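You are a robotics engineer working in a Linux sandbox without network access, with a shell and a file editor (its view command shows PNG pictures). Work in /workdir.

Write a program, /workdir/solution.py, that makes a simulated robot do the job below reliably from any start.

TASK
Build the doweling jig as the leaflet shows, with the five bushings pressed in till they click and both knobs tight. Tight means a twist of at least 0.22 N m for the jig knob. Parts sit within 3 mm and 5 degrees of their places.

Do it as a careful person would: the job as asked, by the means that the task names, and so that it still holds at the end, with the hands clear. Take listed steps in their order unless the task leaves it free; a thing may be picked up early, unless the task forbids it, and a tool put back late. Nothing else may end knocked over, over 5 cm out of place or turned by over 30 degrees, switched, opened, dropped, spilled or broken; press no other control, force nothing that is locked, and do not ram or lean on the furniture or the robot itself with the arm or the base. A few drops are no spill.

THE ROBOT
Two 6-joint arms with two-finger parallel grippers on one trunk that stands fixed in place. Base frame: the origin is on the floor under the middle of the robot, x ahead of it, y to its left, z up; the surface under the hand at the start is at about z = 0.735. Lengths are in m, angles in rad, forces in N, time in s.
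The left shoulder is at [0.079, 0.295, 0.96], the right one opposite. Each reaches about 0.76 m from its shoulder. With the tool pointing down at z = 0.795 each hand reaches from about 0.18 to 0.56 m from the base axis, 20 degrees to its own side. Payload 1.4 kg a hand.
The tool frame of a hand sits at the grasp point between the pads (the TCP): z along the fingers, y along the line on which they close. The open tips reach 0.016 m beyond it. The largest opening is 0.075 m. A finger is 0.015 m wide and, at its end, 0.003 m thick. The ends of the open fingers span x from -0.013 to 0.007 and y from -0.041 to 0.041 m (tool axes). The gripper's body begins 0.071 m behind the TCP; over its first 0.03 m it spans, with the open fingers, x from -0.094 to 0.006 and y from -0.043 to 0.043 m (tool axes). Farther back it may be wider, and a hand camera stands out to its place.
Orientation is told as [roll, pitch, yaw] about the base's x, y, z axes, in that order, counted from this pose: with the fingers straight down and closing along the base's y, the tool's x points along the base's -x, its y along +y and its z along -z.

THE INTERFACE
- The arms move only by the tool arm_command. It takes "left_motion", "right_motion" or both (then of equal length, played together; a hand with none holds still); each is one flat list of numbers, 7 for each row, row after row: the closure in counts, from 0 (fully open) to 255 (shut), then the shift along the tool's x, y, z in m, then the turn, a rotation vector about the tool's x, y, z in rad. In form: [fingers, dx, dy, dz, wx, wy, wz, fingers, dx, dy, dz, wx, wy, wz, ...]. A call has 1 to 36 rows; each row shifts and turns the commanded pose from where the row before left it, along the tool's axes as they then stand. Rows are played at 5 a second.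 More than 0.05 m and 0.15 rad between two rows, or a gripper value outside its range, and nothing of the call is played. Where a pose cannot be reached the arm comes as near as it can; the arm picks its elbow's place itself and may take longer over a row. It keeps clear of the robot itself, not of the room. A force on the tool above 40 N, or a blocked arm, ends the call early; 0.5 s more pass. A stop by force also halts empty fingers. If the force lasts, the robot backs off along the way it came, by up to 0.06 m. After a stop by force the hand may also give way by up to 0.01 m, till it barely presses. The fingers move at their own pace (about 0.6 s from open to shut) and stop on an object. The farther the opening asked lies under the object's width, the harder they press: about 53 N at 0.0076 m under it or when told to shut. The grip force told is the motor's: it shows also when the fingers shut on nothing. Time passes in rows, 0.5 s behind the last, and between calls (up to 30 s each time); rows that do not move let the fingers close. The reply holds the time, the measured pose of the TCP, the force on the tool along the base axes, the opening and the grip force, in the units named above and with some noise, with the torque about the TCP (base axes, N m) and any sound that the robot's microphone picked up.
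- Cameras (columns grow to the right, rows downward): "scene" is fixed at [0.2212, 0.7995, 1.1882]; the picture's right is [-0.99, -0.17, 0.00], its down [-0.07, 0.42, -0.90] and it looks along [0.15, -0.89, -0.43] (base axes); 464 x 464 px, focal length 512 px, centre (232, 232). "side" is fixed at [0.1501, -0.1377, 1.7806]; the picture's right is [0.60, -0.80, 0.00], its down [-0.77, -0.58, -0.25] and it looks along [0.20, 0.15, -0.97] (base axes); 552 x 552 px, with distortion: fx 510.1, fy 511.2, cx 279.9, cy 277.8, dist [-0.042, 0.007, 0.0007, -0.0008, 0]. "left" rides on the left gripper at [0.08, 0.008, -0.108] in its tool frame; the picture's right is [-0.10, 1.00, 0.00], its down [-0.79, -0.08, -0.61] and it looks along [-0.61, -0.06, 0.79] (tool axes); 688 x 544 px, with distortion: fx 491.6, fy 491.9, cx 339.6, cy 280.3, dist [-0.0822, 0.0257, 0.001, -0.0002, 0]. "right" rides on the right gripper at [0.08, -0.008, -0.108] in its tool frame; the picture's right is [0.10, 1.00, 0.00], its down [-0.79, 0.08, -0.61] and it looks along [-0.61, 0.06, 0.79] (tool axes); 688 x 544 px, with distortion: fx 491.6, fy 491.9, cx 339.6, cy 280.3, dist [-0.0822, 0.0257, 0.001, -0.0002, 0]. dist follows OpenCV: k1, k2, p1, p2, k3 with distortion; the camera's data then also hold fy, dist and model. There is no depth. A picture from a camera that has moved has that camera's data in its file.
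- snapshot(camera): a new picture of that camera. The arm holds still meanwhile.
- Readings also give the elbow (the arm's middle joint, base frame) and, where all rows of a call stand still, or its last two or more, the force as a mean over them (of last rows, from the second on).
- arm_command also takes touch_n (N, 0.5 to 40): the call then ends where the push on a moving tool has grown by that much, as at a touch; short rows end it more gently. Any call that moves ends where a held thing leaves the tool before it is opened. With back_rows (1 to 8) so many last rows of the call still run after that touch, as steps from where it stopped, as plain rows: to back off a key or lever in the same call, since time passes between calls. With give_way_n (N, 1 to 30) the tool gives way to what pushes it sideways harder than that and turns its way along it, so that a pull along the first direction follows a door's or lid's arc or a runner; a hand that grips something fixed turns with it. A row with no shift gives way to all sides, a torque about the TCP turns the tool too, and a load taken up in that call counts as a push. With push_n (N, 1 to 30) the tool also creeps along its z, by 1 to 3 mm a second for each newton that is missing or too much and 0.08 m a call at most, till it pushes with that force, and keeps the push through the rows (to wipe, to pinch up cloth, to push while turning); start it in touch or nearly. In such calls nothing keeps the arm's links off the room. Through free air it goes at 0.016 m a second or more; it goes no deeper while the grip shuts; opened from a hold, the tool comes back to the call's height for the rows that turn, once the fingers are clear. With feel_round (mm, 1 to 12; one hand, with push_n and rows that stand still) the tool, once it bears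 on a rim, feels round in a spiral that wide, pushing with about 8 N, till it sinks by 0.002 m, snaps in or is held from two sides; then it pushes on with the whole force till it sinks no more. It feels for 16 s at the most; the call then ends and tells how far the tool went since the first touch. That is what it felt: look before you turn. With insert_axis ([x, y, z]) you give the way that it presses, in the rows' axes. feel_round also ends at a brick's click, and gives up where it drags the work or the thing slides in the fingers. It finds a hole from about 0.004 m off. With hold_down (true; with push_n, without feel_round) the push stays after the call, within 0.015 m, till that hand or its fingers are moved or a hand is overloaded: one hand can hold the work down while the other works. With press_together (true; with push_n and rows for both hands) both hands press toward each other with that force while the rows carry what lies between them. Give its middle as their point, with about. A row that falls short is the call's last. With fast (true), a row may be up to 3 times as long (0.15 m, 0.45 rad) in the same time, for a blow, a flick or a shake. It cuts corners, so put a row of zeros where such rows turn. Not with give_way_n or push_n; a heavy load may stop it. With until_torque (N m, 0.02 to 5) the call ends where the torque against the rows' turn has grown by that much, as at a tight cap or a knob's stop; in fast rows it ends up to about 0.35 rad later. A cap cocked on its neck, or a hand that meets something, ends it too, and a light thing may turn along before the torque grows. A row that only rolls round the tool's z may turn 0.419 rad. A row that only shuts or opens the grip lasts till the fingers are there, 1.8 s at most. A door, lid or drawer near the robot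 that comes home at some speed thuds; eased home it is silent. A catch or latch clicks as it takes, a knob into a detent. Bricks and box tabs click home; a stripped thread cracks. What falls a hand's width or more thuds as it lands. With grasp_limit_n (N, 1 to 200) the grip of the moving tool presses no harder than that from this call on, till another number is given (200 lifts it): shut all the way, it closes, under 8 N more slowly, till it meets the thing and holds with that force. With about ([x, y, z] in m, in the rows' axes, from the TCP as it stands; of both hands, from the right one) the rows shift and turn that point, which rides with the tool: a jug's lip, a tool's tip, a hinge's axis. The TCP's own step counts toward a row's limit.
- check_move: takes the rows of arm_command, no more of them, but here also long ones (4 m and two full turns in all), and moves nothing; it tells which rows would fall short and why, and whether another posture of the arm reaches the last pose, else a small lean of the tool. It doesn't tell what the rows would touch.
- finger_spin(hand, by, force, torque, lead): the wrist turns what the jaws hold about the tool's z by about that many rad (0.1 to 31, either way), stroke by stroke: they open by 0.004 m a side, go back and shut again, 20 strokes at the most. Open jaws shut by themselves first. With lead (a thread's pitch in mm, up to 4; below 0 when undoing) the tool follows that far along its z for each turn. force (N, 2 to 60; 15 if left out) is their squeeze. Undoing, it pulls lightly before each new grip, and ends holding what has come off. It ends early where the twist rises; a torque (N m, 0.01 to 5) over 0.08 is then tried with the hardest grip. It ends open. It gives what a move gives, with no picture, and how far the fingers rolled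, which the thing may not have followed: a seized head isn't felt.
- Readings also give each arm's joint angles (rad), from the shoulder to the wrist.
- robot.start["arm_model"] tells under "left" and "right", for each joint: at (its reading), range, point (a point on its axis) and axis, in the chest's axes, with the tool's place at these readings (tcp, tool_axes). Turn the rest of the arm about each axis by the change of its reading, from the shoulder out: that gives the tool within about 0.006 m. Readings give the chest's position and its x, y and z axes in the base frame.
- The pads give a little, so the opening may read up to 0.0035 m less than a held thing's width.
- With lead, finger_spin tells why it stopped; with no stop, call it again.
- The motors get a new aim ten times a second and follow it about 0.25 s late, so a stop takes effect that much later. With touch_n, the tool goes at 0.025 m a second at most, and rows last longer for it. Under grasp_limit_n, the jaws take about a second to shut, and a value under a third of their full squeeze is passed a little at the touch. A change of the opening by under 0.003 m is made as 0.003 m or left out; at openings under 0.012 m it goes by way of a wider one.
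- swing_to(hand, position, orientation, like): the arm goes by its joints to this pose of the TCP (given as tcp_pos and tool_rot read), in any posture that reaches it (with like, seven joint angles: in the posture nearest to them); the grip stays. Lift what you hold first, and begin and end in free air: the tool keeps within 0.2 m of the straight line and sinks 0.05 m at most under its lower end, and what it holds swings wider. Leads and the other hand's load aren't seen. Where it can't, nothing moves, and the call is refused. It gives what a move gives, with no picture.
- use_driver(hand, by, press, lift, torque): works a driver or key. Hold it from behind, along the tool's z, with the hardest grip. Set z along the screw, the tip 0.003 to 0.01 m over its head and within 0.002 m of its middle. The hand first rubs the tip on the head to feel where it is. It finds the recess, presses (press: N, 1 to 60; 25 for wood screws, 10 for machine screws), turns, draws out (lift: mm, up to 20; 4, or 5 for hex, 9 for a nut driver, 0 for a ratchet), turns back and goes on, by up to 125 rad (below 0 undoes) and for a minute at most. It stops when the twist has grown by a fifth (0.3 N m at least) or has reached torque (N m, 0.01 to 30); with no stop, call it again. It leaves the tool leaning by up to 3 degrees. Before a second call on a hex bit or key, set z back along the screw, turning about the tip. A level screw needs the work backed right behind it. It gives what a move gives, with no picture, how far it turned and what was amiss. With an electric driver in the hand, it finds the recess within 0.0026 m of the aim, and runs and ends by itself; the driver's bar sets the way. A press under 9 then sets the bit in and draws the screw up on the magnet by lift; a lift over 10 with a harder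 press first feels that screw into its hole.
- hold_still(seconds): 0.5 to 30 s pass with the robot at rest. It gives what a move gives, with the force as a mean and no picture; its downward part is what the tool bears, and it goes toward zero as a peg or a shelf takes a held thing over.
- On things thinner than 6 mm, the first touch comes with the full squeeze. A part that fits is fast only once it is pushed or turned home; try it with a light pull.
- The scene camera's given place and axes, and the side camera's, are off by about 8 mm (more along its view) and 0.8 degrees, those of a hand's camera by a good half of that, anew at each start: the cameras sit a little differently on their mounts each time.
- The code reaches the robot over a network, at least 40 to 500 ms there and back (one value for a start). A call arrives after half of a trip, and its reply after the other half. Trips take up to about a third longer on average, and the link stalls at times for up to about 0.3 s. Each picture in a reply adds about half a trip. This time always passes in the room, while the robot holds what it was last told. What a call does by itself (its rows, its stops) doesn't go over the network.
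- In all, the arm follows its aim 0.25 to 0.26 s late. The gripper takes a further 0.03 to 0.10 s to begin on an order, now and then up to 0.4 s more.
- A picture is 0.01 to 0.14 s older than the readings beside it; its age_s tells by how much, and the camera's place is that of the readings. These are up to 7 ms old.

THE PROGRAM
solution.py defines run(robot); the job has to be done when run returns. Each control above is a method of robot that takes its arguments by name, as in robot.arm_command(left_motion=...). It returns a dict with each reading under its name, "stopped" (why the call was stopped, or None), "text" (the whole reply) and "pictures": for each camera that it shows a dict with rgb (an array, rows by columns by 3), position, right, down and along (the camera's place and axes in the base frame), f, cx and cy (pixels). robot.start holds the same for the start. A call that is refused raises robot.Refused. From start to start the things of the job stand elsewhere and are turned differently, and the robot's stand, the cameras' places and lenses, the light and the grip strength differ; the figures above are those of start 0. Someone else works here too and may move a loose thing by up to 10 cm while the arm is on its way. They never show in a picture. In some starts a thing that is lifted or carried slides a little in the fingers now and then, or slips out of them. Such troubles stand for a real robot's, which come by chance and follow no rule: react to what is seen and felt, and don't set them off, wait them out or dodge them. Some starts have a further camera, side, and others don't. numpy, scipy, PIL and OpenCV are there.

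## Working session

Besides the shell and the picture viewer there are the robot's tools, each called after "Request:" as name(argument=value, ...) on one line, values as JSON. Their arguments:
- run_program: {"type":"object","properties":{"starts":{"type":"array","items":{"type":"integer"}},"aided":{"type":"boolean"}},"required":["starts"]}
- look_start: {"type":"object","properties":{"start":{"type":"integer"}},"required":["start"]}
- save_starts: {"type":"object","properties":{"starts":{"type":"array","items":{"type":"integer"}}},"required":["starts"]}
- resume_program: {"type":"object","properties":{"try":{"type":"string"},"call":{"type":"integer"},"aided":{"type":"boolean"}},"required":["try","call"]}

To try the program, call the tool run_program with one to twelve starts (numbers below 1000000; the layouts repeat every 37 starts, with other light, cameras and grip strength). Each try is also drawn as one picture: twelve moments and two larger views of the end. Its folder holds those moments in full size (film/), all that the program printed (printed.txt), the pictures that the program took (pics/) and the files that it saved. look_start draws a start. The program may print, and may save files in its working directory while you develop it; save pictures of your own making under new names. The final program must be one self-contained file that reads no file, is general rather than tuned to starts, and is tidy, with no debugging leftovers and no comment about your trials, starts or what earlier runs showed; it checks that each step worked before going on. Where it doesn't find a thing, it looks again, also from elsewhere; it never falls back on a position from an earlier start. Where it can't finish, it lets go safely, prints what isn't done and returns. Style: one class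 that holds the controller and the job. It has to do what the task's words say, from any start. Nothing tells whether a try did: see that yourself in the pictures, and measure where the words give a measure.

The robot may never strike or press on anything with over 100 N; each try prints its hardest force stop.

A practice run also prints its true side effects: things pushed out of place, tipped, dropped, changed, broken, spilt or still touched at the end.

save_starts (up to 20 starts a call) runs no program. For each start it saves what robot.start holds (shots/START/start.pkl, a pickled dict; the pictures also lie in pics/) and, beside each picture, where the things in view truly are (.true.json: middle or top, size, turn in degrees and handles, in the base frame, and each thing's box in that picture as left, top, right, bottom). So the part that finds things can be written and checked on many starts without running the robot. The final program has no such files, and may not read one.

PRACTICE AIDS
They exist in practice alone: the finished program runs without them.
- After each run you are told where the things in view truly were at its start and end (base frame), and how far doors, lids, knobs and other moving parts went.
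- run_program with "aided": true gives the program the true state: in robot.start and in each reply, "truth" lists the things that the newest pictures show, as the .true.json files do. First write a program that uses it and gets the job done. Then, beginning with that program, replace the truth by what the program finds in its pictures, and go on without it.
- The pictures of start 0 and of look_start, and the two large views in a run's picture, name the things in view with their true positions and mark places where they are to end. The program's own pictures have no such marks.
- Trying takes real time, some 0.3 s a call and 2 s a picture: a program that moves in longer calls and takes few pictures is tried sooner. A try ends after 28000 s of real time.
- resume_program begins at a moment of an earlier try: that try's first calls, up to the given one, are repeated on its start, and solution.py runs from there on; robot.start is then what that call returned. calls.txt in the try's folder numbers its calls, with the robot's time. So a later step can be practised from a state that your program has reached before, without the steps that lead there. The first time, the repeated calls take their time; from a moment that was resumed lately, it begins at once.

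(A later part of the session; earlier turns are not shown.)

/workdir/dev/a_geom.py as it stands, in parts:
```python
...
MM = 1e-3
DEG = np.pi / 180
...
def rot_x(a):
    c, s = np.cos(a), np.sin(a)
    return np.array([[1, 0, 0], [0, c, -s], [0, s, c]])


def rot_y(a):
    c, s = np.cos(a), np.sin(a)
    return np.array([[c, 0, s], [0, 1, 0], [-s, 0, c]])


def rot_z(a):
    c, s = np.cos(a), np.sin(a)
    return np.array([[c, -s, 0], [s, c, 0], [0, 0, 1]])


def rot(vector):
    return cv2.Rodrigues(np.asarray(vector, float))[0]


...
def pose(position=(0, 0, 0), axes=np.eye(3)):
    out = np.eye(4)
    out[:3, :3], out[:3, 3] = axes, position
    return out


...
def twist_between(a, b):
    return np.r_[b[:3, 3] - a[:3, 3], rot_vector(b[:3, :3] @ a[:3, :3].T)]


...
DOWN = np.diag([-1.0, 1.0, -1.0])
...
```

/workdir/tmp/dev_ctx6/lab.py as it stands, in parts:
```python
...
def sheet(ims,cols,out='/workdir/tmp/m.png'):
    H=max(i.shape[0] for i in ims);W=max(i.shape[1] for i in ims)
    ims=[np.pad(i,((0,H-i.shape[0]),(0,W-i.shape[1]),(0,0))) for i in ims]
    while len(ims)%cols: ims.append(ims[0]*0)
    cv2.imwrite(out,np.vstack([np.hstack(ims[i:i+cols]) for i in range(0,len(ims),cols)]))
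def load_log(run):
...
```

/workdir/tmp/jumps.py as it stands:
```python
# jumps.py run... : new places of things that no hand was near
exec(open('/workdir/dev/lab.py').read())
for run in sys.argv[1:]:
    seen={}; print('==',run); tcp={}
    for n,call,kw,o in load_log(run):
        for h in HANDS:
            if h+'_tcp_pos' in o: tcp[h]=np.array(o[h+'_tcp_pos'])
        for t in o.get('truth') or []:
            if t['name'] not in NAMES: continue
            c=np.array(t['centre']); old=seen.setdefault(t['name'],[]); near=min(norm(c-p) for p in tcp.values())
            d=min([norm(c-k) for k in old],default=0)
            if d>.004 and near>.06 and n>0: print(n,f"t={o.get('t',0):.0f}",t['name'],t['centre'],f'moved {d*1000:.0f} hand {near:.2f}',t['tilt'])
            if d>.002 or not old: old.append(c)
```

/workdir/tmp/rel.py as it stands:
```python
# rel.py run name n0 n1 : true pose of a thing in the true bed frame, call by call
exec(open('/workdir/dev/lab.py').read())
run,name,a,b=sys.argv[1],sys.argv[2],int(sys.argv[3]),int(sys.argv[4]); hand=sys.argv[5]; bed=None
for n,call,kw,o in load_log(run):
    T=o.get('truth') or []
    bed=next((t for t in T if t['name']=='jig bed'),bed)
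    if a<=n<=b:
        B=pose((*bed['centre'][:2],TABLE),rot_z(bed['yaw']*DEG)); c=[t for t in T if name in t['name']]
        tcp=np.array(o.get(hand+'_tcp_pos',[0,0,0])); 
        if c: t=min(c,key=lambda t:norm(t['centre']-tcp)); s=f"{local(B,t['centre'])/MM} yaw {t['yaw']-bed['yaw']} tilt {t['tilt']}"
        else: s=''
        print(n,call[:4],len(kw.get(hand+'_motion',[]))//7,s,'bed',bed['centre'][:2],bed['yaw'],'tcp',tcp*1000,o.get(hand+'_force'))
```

View /workdir/tmp/m.png

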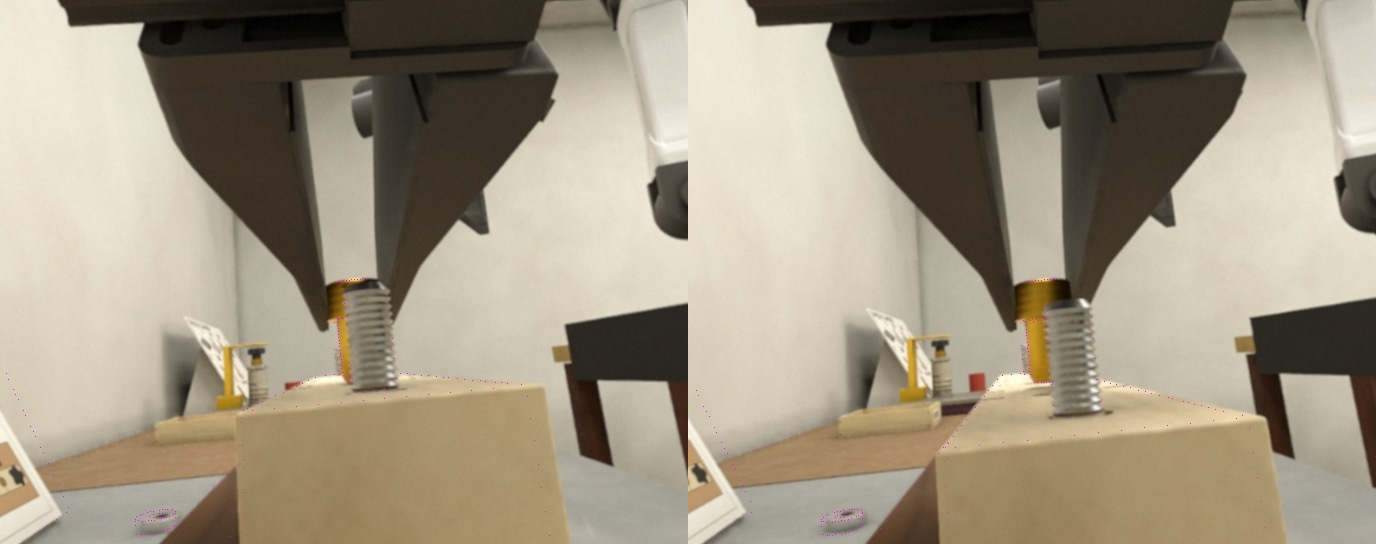

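```bash
cd /workdir; grep -h "MISHAP" runs/018_start[29]/printed.txt; awk '/\[32[0-9] /{f=1} /\[365 /{f=0} f' runs/018_start9/printed.txt | cut -c1-170 | grep -v "sight spacer"; python3 tmp/rel.py 018_start9 'medium' 334 348 right | cut -c1-150; python3 tmp/jumps.py 018_start2 018_start9 018_start5 018_start14 | cut -c1-120 | head -30; grep -h "left the tool" runs/018*/printed.txt | cut -c1-100
```

```text
[87 147s] MISHAP the spacer slipped out
[668 1099s] MISHAP the knob is not where it was
[321 487s]   press 8 [1.4, -1.1, 7.2] [-2.08 -0.71 -1.08] lean 0
[322 488s]   press 16 [-0.9, 0.8, 14.4] [-3.35 -0.64 -2.21] lean 0
[323 490s]   press 22 [0.7, 0.5, 20.4] [-3.94 -0.64 -3.22] lean 0
[324 491s]   ! arm_command None ['heard: snap']
[324 491s]   press 27 [-0.4, 0.2, 24.8] [-5.21  0.56 -6.06] lean 0
[325 493s] == checkpoint medium bushing
[325 493s] plan medium bushing left cost 2.5 stage [0.32 0.22] lean 11>90 roll 0 aslant 0 3s
[328 502s]   sight medium bushing 0.54 in tool [ 0.22  0.07 -0.73] [-0.23 -0.03 -1.11]
[328 502s]   refind medium bushing 0.57 TRUE [0.537, 0.228, 0.744] y145.0 t79
[336 512s]   picked medium bushing width 18.5/20 54.5
[338 516s]   sight medium bushing 0.38 in tool [0. 0. 0.] [0. 0. 0.]
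[338 516s]   sight medium bushing 0.58 in tool [-3.51 -0.2  12.1 ] [  0.38 -20.83  -1.19]
[343 523s]   feed 3 calls from [ 0.59 -1.14  6.91] [-0.1   0.14 -0.14] to [-1.24  0.94 -1.83] [0.5, 0.0, -0.1] TRUE [0.316, 0.227, 0.747] y70.0 t80
[346 527s] plan medium bushing right cost 0.9 stage False lean 39>40 roll 0 aslant 0 1s
[350 540s]   sight medium bushing 0.76 in tool [ 0.25  0.02 -0.42] [ 1.   -0.01  1.26]
[350 540s]   refind medium bushing 1.14 TRUE [0.313, 0.228, 0.744] y103.0 t79
[360 553s]   picked medium bushing width 18.5/20 54.3
[363 560s]   sight medium bushing 0.75 in tool [-0.73  0.3   1.92] [-0.18  4.11 -0.13]
[363 560s]   sight bed 0.95 in tool [ 0.06 -1.51  0.84] [ 0.26  0.05 -0.03]
[363 560s]   sight bar 0.88 in tool [-0.04  0.24 -0.14] [0.19 0.12 0.06]
[366 563s]   sight medium bushing 0.78 in tool [0.12 0.11 0.12] [-0.01  0.77 -0.02]
[366 563s]   sight bed 0.96 in tool [-0.34 -0.8   0.37] [0.02 0.01 0.17]
[366 563s]   sight bar 0.88 in tool [-0.01  0.03 -0.06] [ 0.06  0.03 -0.01]
[373 572s]   feed 6 calls from [ 0.42 -0.03 18.46] [ 0.14 -0.02  0.03] to [-1.25  1.43  3.11] [-2.4, -1.2, 2.0] TRUE [0.369, -0.071, 0.832] y-44.0 t4
[376 575s]   sight medium bushing 0.80 in tool [-2.52 -0.51  4.06] [ 0.12 -0.02  0.  ]
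[379 580s]   sight bed 0.87 in tool [-0.36 -0.06  0.75] [ 0.06 -0.1  -0.01]
[379 580s]   sight bar 0.91 in tool [-0.14  0.07 -0.06] [-0.03  0.07  0.04]
[384 588s]   press 8 [-0.2, -0.1, 7.3] [-0.4   0.31 -0.68] lean 0
[385 589s]   press 16 [1.5, 1.4, 16.8] [-0.4  -0.3  -1.66] lean 0
[386 590s]   ! arm_command None ['heard: snap']
[386 590s]   press 22 [-0.5, -1.3, 19.7] [-0.48  0.51 -3.18] lean 0
[387 592s] == checkpoint small bushing
[387 592s] plan small bushing left cost 3.9 stage [0.32 0.18] lean 13>70 roll 0 aslant 0 11s
[391 611s]   sight small bushing 0.83 in tool [-0.57 -0.02  1.23] [0.08 0.26 0.75]
[391 611s]   refind small bushing 0.97 TRUE [0.536, 0.059, 0.743] y1.0 t79
[399 622s]   picked small bushing width 15.4/17 53.8
[401 626s]   sight small bushing 0.84 in tool [0.56 0.02 0.25] [0.05 0.73 0.12]
[405 632s]   feed 3 calls from [-1.31 -1.05  6.91] [ 0.1   0.15 -0.26] to [ 1.58 -0.96 -0.3 ] [0.5, 0.4, 3.0] TRUE [0.318, 0.178, 0.743] y-110.0 t80
[408 636s] plan small bushing left cost 0.9 stage False lean 39>40 roll 0 aslant 0 1s
[411 644s]   sight small bushing 0.76 in tool [-0.16 -0.17  0.88] [-0.14 -0.16  0.11]
[411 644s]   refind small bushing 1.01 TRUE [0.313, 0.178, 0.743] y-158.0 t79
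[415 650s]   ! arm_command stopped in row 2 (left hand): the force on the tool passed its limit at 40 N (the readings are from after the stop); the commanded pose is now 
[421 657s]   picked small bushing width 15.4/17 53.8
[424 665s]   sight small bushing 0.75 in tool [ 1.53  0.02 -1.19] [ 0.16 -1.32 -0.13]
[424 665s]   sight bed 0.80 in tool [-0.46  1.08 -0.04] [-0.07 -0.06  0.32]
[424 665s]   sight bar 0.74 in tool [-0.17  0.45 -0.01] [0.12 0.08 0.09]
[428 670s]   sight small bushing 0.72 in tool [-0.19  0.01  0.09] [ 0.04  0.4  -0.04]
[428 670s]   sight bed 0.81 in tool [-1.12 -0.97  0.56] [ 0.15 -0.08  0.03]
[428 670s]   sight bar 0.71 in tool [-0.22  0.24  0.67] [ 0.02 -0.02 -0.04]
[434 678s]   feed 5 calls from [-0.39 -0.58 17.71] [ 0.57 -0.28 -0.05] to [0.48 0.19 3.03] [1.1, -0.8, 1.5] TRUE [0.366, -0.101, 0.826] y34.0 t1
[437 681s]   sight small bushing 0.76 in tool [-1.07  0.38  1.37] [-0.01 -0.29  0.17]
[441 691s]   sight bed 0.85 in tool [ 0.1  -0.3   0.94] [ 0.06 -0.07 -0.1 ]
[441 691s]   sight bar 0.91 in tool [-0.39  0.02  0.08] [0.04 0.15 0.09]
[445 698s]   press 8 [-0.8, -0.1, 6.5] [ 0.1  -0.61 -0.69] lean 0
[446 699s]   press 16 [0.3, -0.1, 14.0] [ 0.51 -1.   -1.47] lean 0
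[447 700s]   press 22 [0.5, 0.4, 19.3] [ 0.43 -1.   -2.27] lean 0
[448 702s]   ! arm_command None ['heard: snap']
[448 702s]   press 27 [-0.8, -0.1, 24.2] [ 0.44 -1.41 -3.47] lean 0
[449 703s] == checkpoint washer
[449 703s] plan washer right cost 0.1 stage False lean 10>10 roll 0 aslant 0 1s
[452 708s]   sight washer 0.76 in tool [-0.24  0.08  0.32] [-0.02 -0.05 -0.01]
[452 708s]   refind washer 0.97 TRUE [0.262, -0.236, 0.739] y143.0 t0
[458 716s]   picked washer width 24.4/26 54.3
[461 724s]   sight washer 0.76 in tool [-0.54  0.12 -0.37] [-0.07  0.78 -0.01]
[461 724s]   sight bed 0.96 in tool [ 0.27  0.03 -0.74] [ 0.02  0.04 -0.2 ]
[461 724s]   sight bar 0.85 in tool [-0.21 -0.21  1.51] [ 0.01 -0.02 -0.09]
[463 726s]   sight washer 0.80 in tool [-0.23  0.03  0.26] [-0.11 -0.22 -0.02]
[463 726s]   sight bed 0.97 in tool [0.62 0.62 0.16] [-0.1  -0.07  0.34]
[463 726s]   sight bar 0.84 in tool [-0.04 -0.24  1.47] [-0.01 -0.14 -0.11]
[473 738s]   feed 7 calls from [ 0.26 -0.49 18.34] [-0.06  0.17  0.09] to [-0.68  0.83 -2.05] [-2.1, -1.3, 0.3] TRUE [0.387, 0.07, 0.831] y-58.0 t1
[476 741s]   sight washer 0.91 in tool [-1.02 -0.81  0.86] [ 0.06 -0.06 -0.12]
[477 743s] == checkpoint washer
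[477 743s] plan washer right cost 0.1 stage False lean 10>10 roll 0 aslant 0 0s
[480 752s]   sight washer 0.67 in tool [ 0.46  0.03 -0.79] [-0.02 -0.02 -0.  ]
[480 752s]   refind washer 0.8 TRUE [0.222, -0.313, 0.739] y106.0 t0
[486 760s]   picked washer width 23.8/26 54.5
[489 765s]   sight washer 0.78 in tool [-0.2   0.12 -0.06] [0.39 2.75 0.05]
[489 765s]   sight bed 0.93 in tool [ 1.57 -1.31  0.94] [ 0.14  0.11 -0.05]
[489 765s]   sight bar 0.77 in tool [-0.1   0.07 -0.04] [0.07 0.08 0.02]
[492 768s]   sight washer 0.75 in tool [-0.04 -0.04  0.  ] [0.17 0.01 0.02]
[492 768s]   sight bed 0.95 in tool [ 0.21 -0.61  0.68] [ 0.12 -0.08 -0.12]
[492 768s]   sight bar 0.75 in tool [-0.21  0.24 -0.02] [0.09 0.07 0.13]
[508 800s]   feed 13 calls from [-0.12 -0.39 18.28] [-0.2   0.01  0.12] to [ 3.66  9.51 16.02] [0.7, -0.2, 5.4] TRUE [0.365, -0.138, 0.847] y90.0 t8
[511 802s]   sight washer 0.77 in tool [-0.91  0.02  0.47] [ 0.09 -7.51  0.02]
[511 802s]   sight bed 0.92 in tool [-1.03 -0.41  0.57] [ 0.12 -0.12  0.02]
[511 802s]   sight bar 0.73 in tool [-0.34  0.22 -0.27] [0.12 0.2  0.14]
[514 805s]   sight washer 0.59 in tool [-0.25 -0.02  0.17] [ 0.22 -2.02  0.09]
[514 805s]   sight bed 0.94 in tool [ 0.27 -1.17  0.21] [0.09 0.02 0.24]
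[514 805s]   sight bar 0.78 in tool [-0.12 -0.22  0.18] [-0.17 -0.07 -0.05]
[521 814s]   feed 5 calls from [-0.39 -0.09 18.18] [0.02 0.2  0.  ] to [ 0.25  0.4  -0.23] [-0.4, -0.7, 2.7] TRUE [0.362, -0.149, 0.832] y91.0 t1
[524 816s]   sight washer 0.65 in tool [ 1.28 -0.82  0.24] [ 0.16  0.05 -0.13]
[525 818s] == checkpoint knob
[525 818s] plan knob right cost 0.2 stage False lean 20>20 roll 0 aslant 0 0s
[528 826s]   sight knob 0.82 in tool [ 0.06  0.07 -0.07] [ 0.13 -0.05  0.31]
[528 826s]   refind knob 1.21 TRUE [0.325, -0.318, 0.748] y-49.0 t0
[536 836s]   picked knob width 38.9/38 54.0
[539 841s]   sight knob 0.77 in tool [0.06 0.12 0.03] [ 0.49 -0.02  0.74]
[539 841s]   sight bed 0.90 in tool [ 0.15 -0.43  0.06] [ 0.05 -0.07 -0.11]
[539 841s]   sight bar 0.66 in tool [-0.02  0.26  0.16] [ 0.08 -0.    0.06]
[543 846s]   sight knob 0.73 in tool [-0.22  0.01  0.19] [ 0.16 -0.39  0.2 ]
[543 846s]   sight bed 0.95 in tool [-0.25 -0.95 -0.18] [ 0.14 -0.03  0.12]
[543 846s]   sight bar 0.72 in tool [ 0.18 -0.14  0.3 ] [-0.1  -0.13  0.02]
[548 852s]   feed 2 calls from [ 0.54 -0.02 11.34] [ 0.06 -0.21 -0.01] to [0.44 0.27 7.19] [-2.0, 0.4, 0.7] TRUE [0.387, 0.069, 0.856] y-36.0 t0
[551 859s]   stroke 130/132 F3 [0.05] [(0.79, -97.0), (0.855, -166.0)]
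[555 863s]   sight knob 0.82 in tool [-1.62  0.77  0.59] [-0.39 -0.28 -0.71]
[559 873s]   sight bed 0.96 in tool [-0.62  0.67 -0.18] [-0.05 -0.01 -0.08]
[559 873s]   sight bar 0.84 in tool [-0.13 -0.3   0.01] [-0.1   0.05 -0.08]
[559 873s]   sight knob 0.80 in tool [-0.4  0.4  0.3] [0.02 0.17 0.88]
[563 884s]   stroke 180/180 F0 [0.07] [(0.79, -97.0), (0.854, 14.0)]
[568 897s]   stroke 180/180 F0 [0.01] [(0.79, -97.0), (0.854, -165.0)]
[574 913s]   stroke 179/180 F0 [0.01] [(0.79, -97.0), (0.853, 16.0)]
[580 928s]   stroke 180/180 F0 [0.06] [(0.79, -97.0), (0.852, -163.0)]
[582 930s]   sight bed 0.91 in tool [-0.47 -1.52 -0.43] [ 0.13 -0.03  0.04]
[582 930s]   sight bar 0.73 in tool [-0.2   0.24  0.28] [ 0.12  0.2  -0.05]
[582 930s]   sight knob 0.78 in tool [ 0.05 -0.31 -0.13] [-0.06  0.   -1.68]
[587 944s]   stroke 180/180 F0 [0.02] [(0.79, -97.0), (0.852, 18.0)]
[593 959s]   stroke 179/180 F0 [0.04] [(0.79, -97.0), (0.851, -160.0)]
[599 975s]   stroke 180/180 F0 [0.05] [(0.79, -97.0), (0.851, 20.0)]
[601 976s]   sight bed 0.87 in tool [ 0.29 -0.71 -0.09] [ 0.06 -0.03  0.15]
[601 976s]   sight bar 0.76 in tool [-0.12  0.1   0.21] [ 0.09  0.09 -0.  ]
[601 976s]   sight knob 0.80 in tool [-0.06 -0.1   0.07] [-0.01  0.02 -1.37]
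[609 994s]   stroke 179/180 F12 [0.05, 0.06, 0.09, 0.0] [(0.79, -97.0), (0.85, -158.0)]
[621 1016s]   stroke 179/180 F12 [-0.02, 0.04, 0.03, 0.04] [(0.79, -97.0), (0.849, 24.0)]
[630 1035s]   stroke 179/180 F12 [0.06, 0.07, 0.03, -0.05] [(0.79, -97.0), (0.849, -154.0)]
[632 1036s]   sight bed 0.88 in tool [-0.17 -1.47 -0.07] [ 0.15 -0.08 -0.11]
[632 1036s]   sight bar 0.76 in tool [-0.08  0.09  0.16] [ 0.05  0.06 -0.02]
[632 1036s]   sight knob 0.83 in tool [ 0.02 -0.13 -0.09] [-0.02 -0.03 -2.67]
[641 1055s]   stroke 180/180 F12 [0.03, 0.04, -0.03, 0.02] [(0.79, -97.0), (0.848, 27.0)]
[648 1069s]   ! arm_command stopped in row 6 (left hand): the torque grew by the amount asked; the commanded pose is now the measured one ['stopped in row 6 (left hand): 
[649 1070s]   stroke 80/180 F12 [0.04, np.float64(0.23500000000000001)] [(0.79, -97.0), (0.848, -52.0)]
[651 1071s]   sight bed 0.89 in tool [2.1  1.31 0.65] [-0.16  0.26 -0.21]
[651 1071s]   sight bar 0.82 in tool [-0.14 -0.2   1.24] [-0.27 -0.02 -0.01]
[651 1071s]   sight knob 0.87 in tool [-0.3   0.32  1.29] [ 0.2  0.1 -2.6]
[661 1087s]   stroke 11/45 F22 [0.23, 0.3, 0.32, 0.43, 0.51] [(0.79, -97.0), (0.848, -62.0)]
[663 1088s]   sight bed 0.95 in tool [-0.92  2.8   0.46] [-0.27 -0.14  0.07]
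[663 1088s]   sight bar 0.77 in tool [-0.08 -0.14  0.23] [-0.04 -0.03 -0.04]
[663 1088s]   sight knob 0.85 in tool [-0.34  0.01  0.48] [ 0.02  0.18 -0.47]
[664 1091s] == checkpoint knob
[664 1091s] plan knob right cost 0.4 stage False lean 10>10 roll 0 aslant 1 0s
[668 1099s]   refind knob -1.0 TRUE [0.188, -0.071, 0.748] y-120.0 t0
[668 1099s]   picked knob width 59.9/38 0.1
Trying again: the knob is not where it was.
[668 1099s] MISHAP the knob is not where it was
[673 1108s]   look_at [ 0.19 -0.07  0.73] 0.2 ['right']
[673 1108s]    sightings [ 0.2  -0.08] [('knob', 0.73)]
[673 1108s]   found knob 0.73 [191.86 -73.79 735.  ]
[673 1108s] plan knob right cost 1.3 stage False lean 30>30 roll 0 aslant 1 0s
[676 1115s]   sight knob 0.97 in tool [ 1.49 -0.02 -2.16] [-0.14  0.37  0.01]
[676 1115s]   refind knob 0.63 TRUE [0.188, -0.071, 0.748] y-120.0 t0
[682 1124s]   picked knob width 38.9/38 53.9
[685 1132s]   sight knob 0.96 in tool [-0.2  -0.05 -0.14] [-0.31 -0.8  -0.16]
[685 1132s]   sight bed 0.96 in tool [-3.69  2.02 -0.69] [-0.2  -0.29 -0.27]
[685 1132s]   sight bar 0.75 in tool [-0.07 -0.19  0.13] [-0.13  0.01 -0.08]
[689 1136s]   sight knob 0.96 in tool [-0.1   0.01 -0.  ] [-0.   -0.23 -0.02]
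[689 1136s]   sight bed 0.98 in tool [-0.96  1.15 -0.25] [-0.09 -0.05 -0.12]
[689 1136s]   sight bar 0.73 in tool [ 0.18  0.13 -0.09] [ 0.07 -0.1   0.03]
[700 1149s]   feed 6 calls from [-0.9  -0.77 12.19] [ 0.19 -0.3  -0.66] to [0.99 0.21 8.9 ] [-0.2, 1.2, 4.0] TRUE [0.362, -0.149, 0.856] y36.0 t1
[704 1153s]   sight knob 0.96 in tool [ 0.01  0.02 -0.06] [-0.07 -0.14 -0.03]
[704 1153s]   sight bed 0.97 in tool [-0.02  0.    0.08] [ 0.02 -0.01 -0.08]
[704 1153s]   sight bar 0.78 in tool [0.22 0.06 0.04] [ 0.01 -0.17  0.01]
[707 1156s]   sight knob 0.96 in tool [-0.04  0.03  0.03] [-0.05 -0.02 -0.05]
[707 1156s]   sight bed 0.97 in tool [-0.42  0.35 -0.02] [-0.14 -0.05  0.16]
[707 1156s]   sight bar 0.74 in tool [0.1  0.05 0.  ] [ 0.02 -0.07 -0.01]
[711 1161s]   feed 4 calls from [-0.57  0.09 10.39] [-0.18  0.28  0.28] to [0.51 0.2  8.19] [-1.2, 3.4, 6.7] TRUE [0.361, -0.148, 0.855] y36.0 t0
[714 1166s]   stroke 40/42 F3 [0.05] [(0.79, -97.0), (0.848, -62.0), (0.855, -4.0)]
[718 1170s]   sight knob 0.97 in tool [-1.26  1.58 -1.4 ] [-0.13 -0.05 -0.01]
[721 1175s]   sight bed 0.80 in tool [ 0.01 -0.75  0.23] [-0.13 -0.06  0.11]
[721 1175s]   sight bar 0.84 in tool [-0.21  0.26 -0.06] [0.16 0.18 0.03]
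[721 1175s]   sight knob 0.72 in tool [0.24 0.14 1.61] [ 0.01 -0.04  0.04]
[725 1187s]   stroke 179/180 F0 [0.05] [(0.79, -97.0), (0.848, -62.0), (0.855, 176.0)]
[730 1200s]   stroke 179/180 F0 [-0.01] [(0.79, -97.0), (0.848, -62.0), (0.854, -2.0)]
[735 1213s]   stroke 179/180 F0 [0.1] [(0.79, -97.0), (0.848, -62.0), (0.853, 179.0)]
[740 1226s]   stroke 179/180 F0 [0.03] [(0.79, -97.0), (0.848, -62.0), (0.853, 0.0)]
[742 1227s]   sight bed 0.87 in tool [-0.6   0.86  0.06] [-0.05  0.02  0.03]
[742 1227s]   sight bar 0.87 in tool [-0.06 -0.06  0.8 ] [ 0.07 -0.12 -0.03]
[742 1227s]   sight knob 0.88 in tool [ 0.15 -0.07  0.58] [-0.02 -0.01  0.18]
[746 1239s]   stroke 179/180 F0 [0.03] [(0.79, -97.0), (0.848, -62.0), (0.852, -179.0)]
[752 1254s]   stroke 179/180 F0 [0.05] [(0.79, -97.0), (0.848, -62.0), (0.852, 2.0)]
[758 1268s]   stroke 179/180 F0 [0.04] [(0.79, -97.0), (0.848, -62.0), (0.851, -177.0)]
[760 1269s]   sight bed 0.88 in tool [ 0.02 -0.34  0.21] [0.05 0.01 0.08]
[760 1269s]   sight bar 0.89 in tool [-0.19  0.02  0.3 ] [-0.01 -0.05  0.07]
[760 1269s]   sight knob 0.80 in tool [ 0.02 -0.12 -0.06] [-0.05  0.03 -0.41]
[765 1283s]   stroke 179/180 F0 [0.02] [(0.79, -97.0), (0.848, -62.0), (0.85, 5.0)]
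[775 1303s]   stroke 179/180 F12 [0.04, 0.07, 0.04, 0.04] [(0.79, -97.0), (0.848, -62.0), (0.85, -174.0)]
[785 1323s]   stroke 179/180 F12 [0.09, 0.03, 0.0, 0.03] [(0.79, -97.0), (0.848, -62.0), (0.849, 8.0)]
[787 1324s]   sight bed 0.89 in tool [ 0.4  -0.43  0.2 ] [0.05 0.03 0.01]
[787 1324s]   sight bar 0.88 in tool [-0.06 -0.08  0.55] [ 0.02 -0.1  -0.02]
[787 1324s]   sight knob 0.85 in tool [ 0.04 -0.03 -0.04] [-0.03  0.01  0.2 ]
[796 1344s]   stroke 179/180 F12 [0.06, 0.08, 0.07, 0.01] [(0.79, -97.0), (0.848, -62.0), (0.848, -172.0)]
[805 1361s]   ! arm_command stopped in row 6 (right hand): the torque grew by the amount asked; the commanded pose is now the measured one ['stopped in row 6 (right hand)
[806 1362s]   stroke 172/180 F12 [0.07, 0.02, 0.09, np.float64(0.24000000000000002)] [(0.79, -98.0), (0.848, -63.0), (0.848, 17.0)]
[808 1364s]   sight bed 0.88 in tool [-1.19  0.46  0.  ] [-0.02  0.01  0.88]
[808 1364s]   sight bar 0.88 in tool [-0.13 -0.05  0.97] [ 0.07 -0.13 -0.  ]
[808 1364s]   sight knob 0.83 in tool [-0.06 -0.04  0.62] [-0.05  0.03 -2.76]
[819 1382s]   stroke 13/45 F22 [0.12, 0.3, 0.26, 0.27, 0.41, 0.57] [(0.79, -98.0), (0.848, -63.0), (0.848, 9.0)]
[821 1383s]   sight bed 0.92 in tool [ 1.18 -0.61 -0.09] [-0.12  0.    0.5 ]
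[821 1383s]   sight bar 0.81 in tool [-0.09  0.34 -0.1 ] [0.26 0.02 0.  ]
[821 1383s]   sight knob 0.66 in tool [-0.05 -0.04  0.27] [ 0.03  0.06 -4.33]
The jig is built.
334 arm_ 0 [-33.14  -9.11  89.  ] yaw 55.0 tilt 0 bed [0.382, -0.04] -97.0 tcp [ 241.3 -412.1  989.4] [0.2, 0.2, -0.7]
335 arm_ 0 [-33.14  -9.11  89.  ] yaw 55.0 tilt 0 bed [0.382, -0.04] -97.0 tcp [ 241.3 -412.1  989.4] [0.8, -0.9, -0.4]
336 arm_ 0 [-33.14  -9.11  89.  ] yaw 55.0 tilt 0 bed [0.382, -0.04] -97.0 tcp [ 241.3 -412.1  989.4] [-0.2, 0.0, -0.3]
337 arm_ 0 [-33.14  -9.11  89.  ] yaw 55.0 tilt 0 bed [0.382, -0.04] -97.0 tcp [ 241.3 -412.1  989.4] [1.3, -0.8, -0.1]
338 snap 0 [-251.76  -99.42   34.  ] yaw 170.0 tilt 59 bed [0.382, -0.04] -97.0 tcp [0 0 0] None
339 arm_ 0 [-33.14  -9.11  89.  ] yaw 55.0 tilt 0 bed [0.382, -0.04] -97.0 tcp [ 241.2 -412.1  989.4] [0.4, 1.2, 0.0]
340 arm_ 0 [-33.14  -9.11  89.  ] yaw 55.0 tilt 0 bed [0.382, -0.04] -97.0 tcp [ 241.2 -412.   989.4] [0.3, 0.7, 0.4]
341 arm_ 0 [-33.14  -9.11  89.  ] yaw 55.0 tilt 0 bed [0.382, -0.04] -97.0 tcp [ 241.2 -412.   989.4] [0.4, 0.5, -0.7]
342 arm_ 0 [-33.14  -9.11  89.  ] yaw 55.0 tilt 0 bed [0.382, -0.04] -97.0 tcp [ 241.2 -412.   989.4] [0.7, -0.6, 1.0]
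343 arm_ 0 [-33.14  -9.11  89.  ] yaw 55.0 tilt 0 bed [0.382, -0.04] -97.0 tcp [ 241.2 -412.   989.4] [1.1, -0.3, 0.6]
344 arm_ 0 [-33.14  -9.11  89.  ] yaw 55.0 tilt 0 bed [0.382, -0.04] -97.0 tcp [ 241.2 -412.   989.4] [0.0, 0.0, 0.9]
345 arm_ 0 [-33.14  -9.11  89.  ] yaw 55.0 tilt 0 bed [0.382, -0.04] -97.0 tcp [ 241.2 -412.   989.4] [-0.2, -0.1, 0.1]
346 arm_ 0 [-33.14  -9.11  89.  ] yaw 55.0 tilt 0 bed [0.382, -0.04] -97.0 tcp [ 241.2 -412.   989.4] [0.6, 0.1, -1.3]
347 arm_ 0 [-33.14  -9.11  89.  ] yaw 55.0 tilt 0 bed [0.382, -0.04] -97.0 tcp [ 241.1 -412.   989.4] [0.1, -1.4, 0.3]
348 arm_ 25 [-257.59 -101.15    9.  ] yaw 200.0 tilt 79 bed [0.382, -0.04] -97.0 tcp [314.5 208.6 809.7] [1.2, 3.8, 0.2]
== 018_start2
== 018_start9
805 t=1361 thick jig washer [0.391, 0.068, 0.831] moved 4 hand 0.22 0
805 t=1361 turned spacer [0.391, 0.069, 0.787] moved 5 hand 0.23 0
== 018_start5
== 018_start14
545 t=774 medium drill bushing [0.338, -0.117, 0.744] moved 123 hand 0.14 79
546 t=775 medium drill bushing [0.339, -0.174, 0.744] moved 57 hand 0.16 79
548 t=777 medium drill bushing [0.349, -0.183, 0.744] moved 11 hand 0.16 79
689 t=979 medium drill bushing [0.27, -0.455, 0.748] moved 219 hand 0.40 180
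[87 147s]   ! arm_command stopped in row 3 (left hand): the held thing left the tool; the commanded 
```

```bash
cd /workdir; cat > tmp/fl.py <<'E'
# fl.py run hand n0 n1 : tcp, lead, force per call
exec(open('/workdir/dev/lab.py').read())
run,hand,a,b=sys.argv[1],sys.argv[2],int(sys.argv[3]),int(sys.argv[4]); L=load_log(run)
def rt(o): r,p,y=o[hand+'_tool_rot']; return pose(o[hand+'_tcp_pos'],rot_z(y)@rot_y(p)@rot_x(r)@DOWN)
C=rt(L[0][3]); np.set_printoptions(precision=1)
for n,call,kw,o in L[1:]:
    if call!='arm_command': continue
    rows=np.reshape(kw.get(hand+'_motion',[]),(-1,7))
    for r in rows: C=C@pose(r[1:4],rot(r[4:]))
    t=twist_between(rt(o),C)
    if a<=n<=b and len(rows): print(n,len(rows),rt(o)[:3,3]/MM,'lead',t[:3]/MM,t[3:]/DEG,'F',o[hand+'_force'],'w',round(o[hand+'_gripper_width']/MM,1),(o['stopped'] or '')[:0])
    if len(rows) and (o['stopped'] or 'out of reach' in o['text']): C=rt(o)
E
python3 tmp/fl.py 018_start9 left 409 421;python3 tmp/fl.py 018_start5 left 195 202; python3 - <<'E'
exec(open('/workdir/dev/lab.py').read())
sheet([cv2.imread('runs/018_start9/v411.jpg'),cv2.imread('runs/018_start5/v197.jpg')],2)
E
```

```text
409 26 [314.8 190.7 791.6] lead [ 0.5  0.9 -2.4] [-0.4  0.   0.4] F [0.2, 0.8, 0.2] w 39.5 
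410 3 [314.3 191.  774.2] lead [ 1.5  1.4 -2.5] [-0.5  0.1  0.5] F [-0.4, 0.8, -0.6] w 39.5 
412 2 [309.8 192.7 765.5] lead [ 2.5  1.4 -0.5] [-0.2 -0.6  0.6] F [1.5, -0.6, 0.2] w 25.5 
413 3 [312.  192.8 752.3] lead [ 1.2  1.3 -2.4] [-0.2 -0.3  0.4] F [0.0, -0.2, 1.0] w 25.5 
414 2 [310.9 192.4 750.3] lead [ 1.   1.7 -2.3] [-0.1  0.1  0.2] F [-0.3, -0.2, 1.0] w 25.5 
415 2 [308.9 192.5 744.8] lead [ 2.7  1.9 -4.9] [ 0.1 -0.3 -0. ] F [-0.6, 0.0, -0.2] w 25.5 
416 2 [308.7 192.2 744.5] lead [ 1.9  0.5 -2.2] [ 0.2 -0.2  0. ] F [-1.6, 0.4, 5.0] w 25.5 
417 2 [309.  192.5 744.5] lead [ 3.5  0.7 -4.5] [ 0.5 -0.7  0.1] F [-4.6, 0.8, 10.1] w 25.2 
418 2 [309.  192.1 744.3] lead [ 5.2  1.4 -6.5] [ 0.6 -1.   0.2] F [-4.4, 1.1, 11.6] w 24.9 
419 2 [309.1 192.4 744.2] lead [ 6.7  1.7 -8.5] [ 0.8 -1.3  0.1] F [-5.5, 1.2, 15.0] w 24.9 
420 2 [310.7 192.3 744.1] lead [ 5.1  1.8 -8.4] [ 0.8 -1.3  0.1] F [-3.5, -0.2, 10.5] w 15.4 
421 3 [316.6 193.2 788.5] lead [-0.4  0.8  0.9] [ 0.4 -0.   0.1] F [0.8, 0.2, -1.9] w 15.4 
195 9 [416.2 283.  796.1] lead [ 1.9 -2.3 -0.2] [-0.2  0.2  0.2] F [-1.9, -0.7, 0.3] w 39.1 
196 3 [418.8 280.2 781.7] lead [ 1.3 -1.8 -0.9] [-0.4  0.3  0.3] F [-1.4, 0.0, 0.8] w 39.1 
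198 2 [420.  278.4 775.2] lead [-0.4 -0.8 -1.4] [-0.1  0.  -0. ] F [-0.7, 0.6, 0.1] w 25.1 
199 3 [420.1 278.9 767.9] lead [ -2.2  -0.3 -11.5] [ 0.2  0.1 -0.2] F [-0.8, -0.4, 6.0] w 25.1 
200 2 [420.7 278.  767. ] lead [ -4.6   1.1 -20.8] [ 0.3 -0.1 -0.5] F [2.0, 1.1, 7.2] w 25.1 
201 2 [420.7 279.7 766.2] lead [ -7.    0.8 -29.3] [ 0.4 -0.2 -1. ] F [-0.7, -1.1, 11.8] w 25.1 
202 3 [420.4 279.2 768.9] lead [ 0.3  0.5 -2.7] [ 0.1 -0.3 -0.1] F [1.4, 0.4, 0.9] w 25.1 
```

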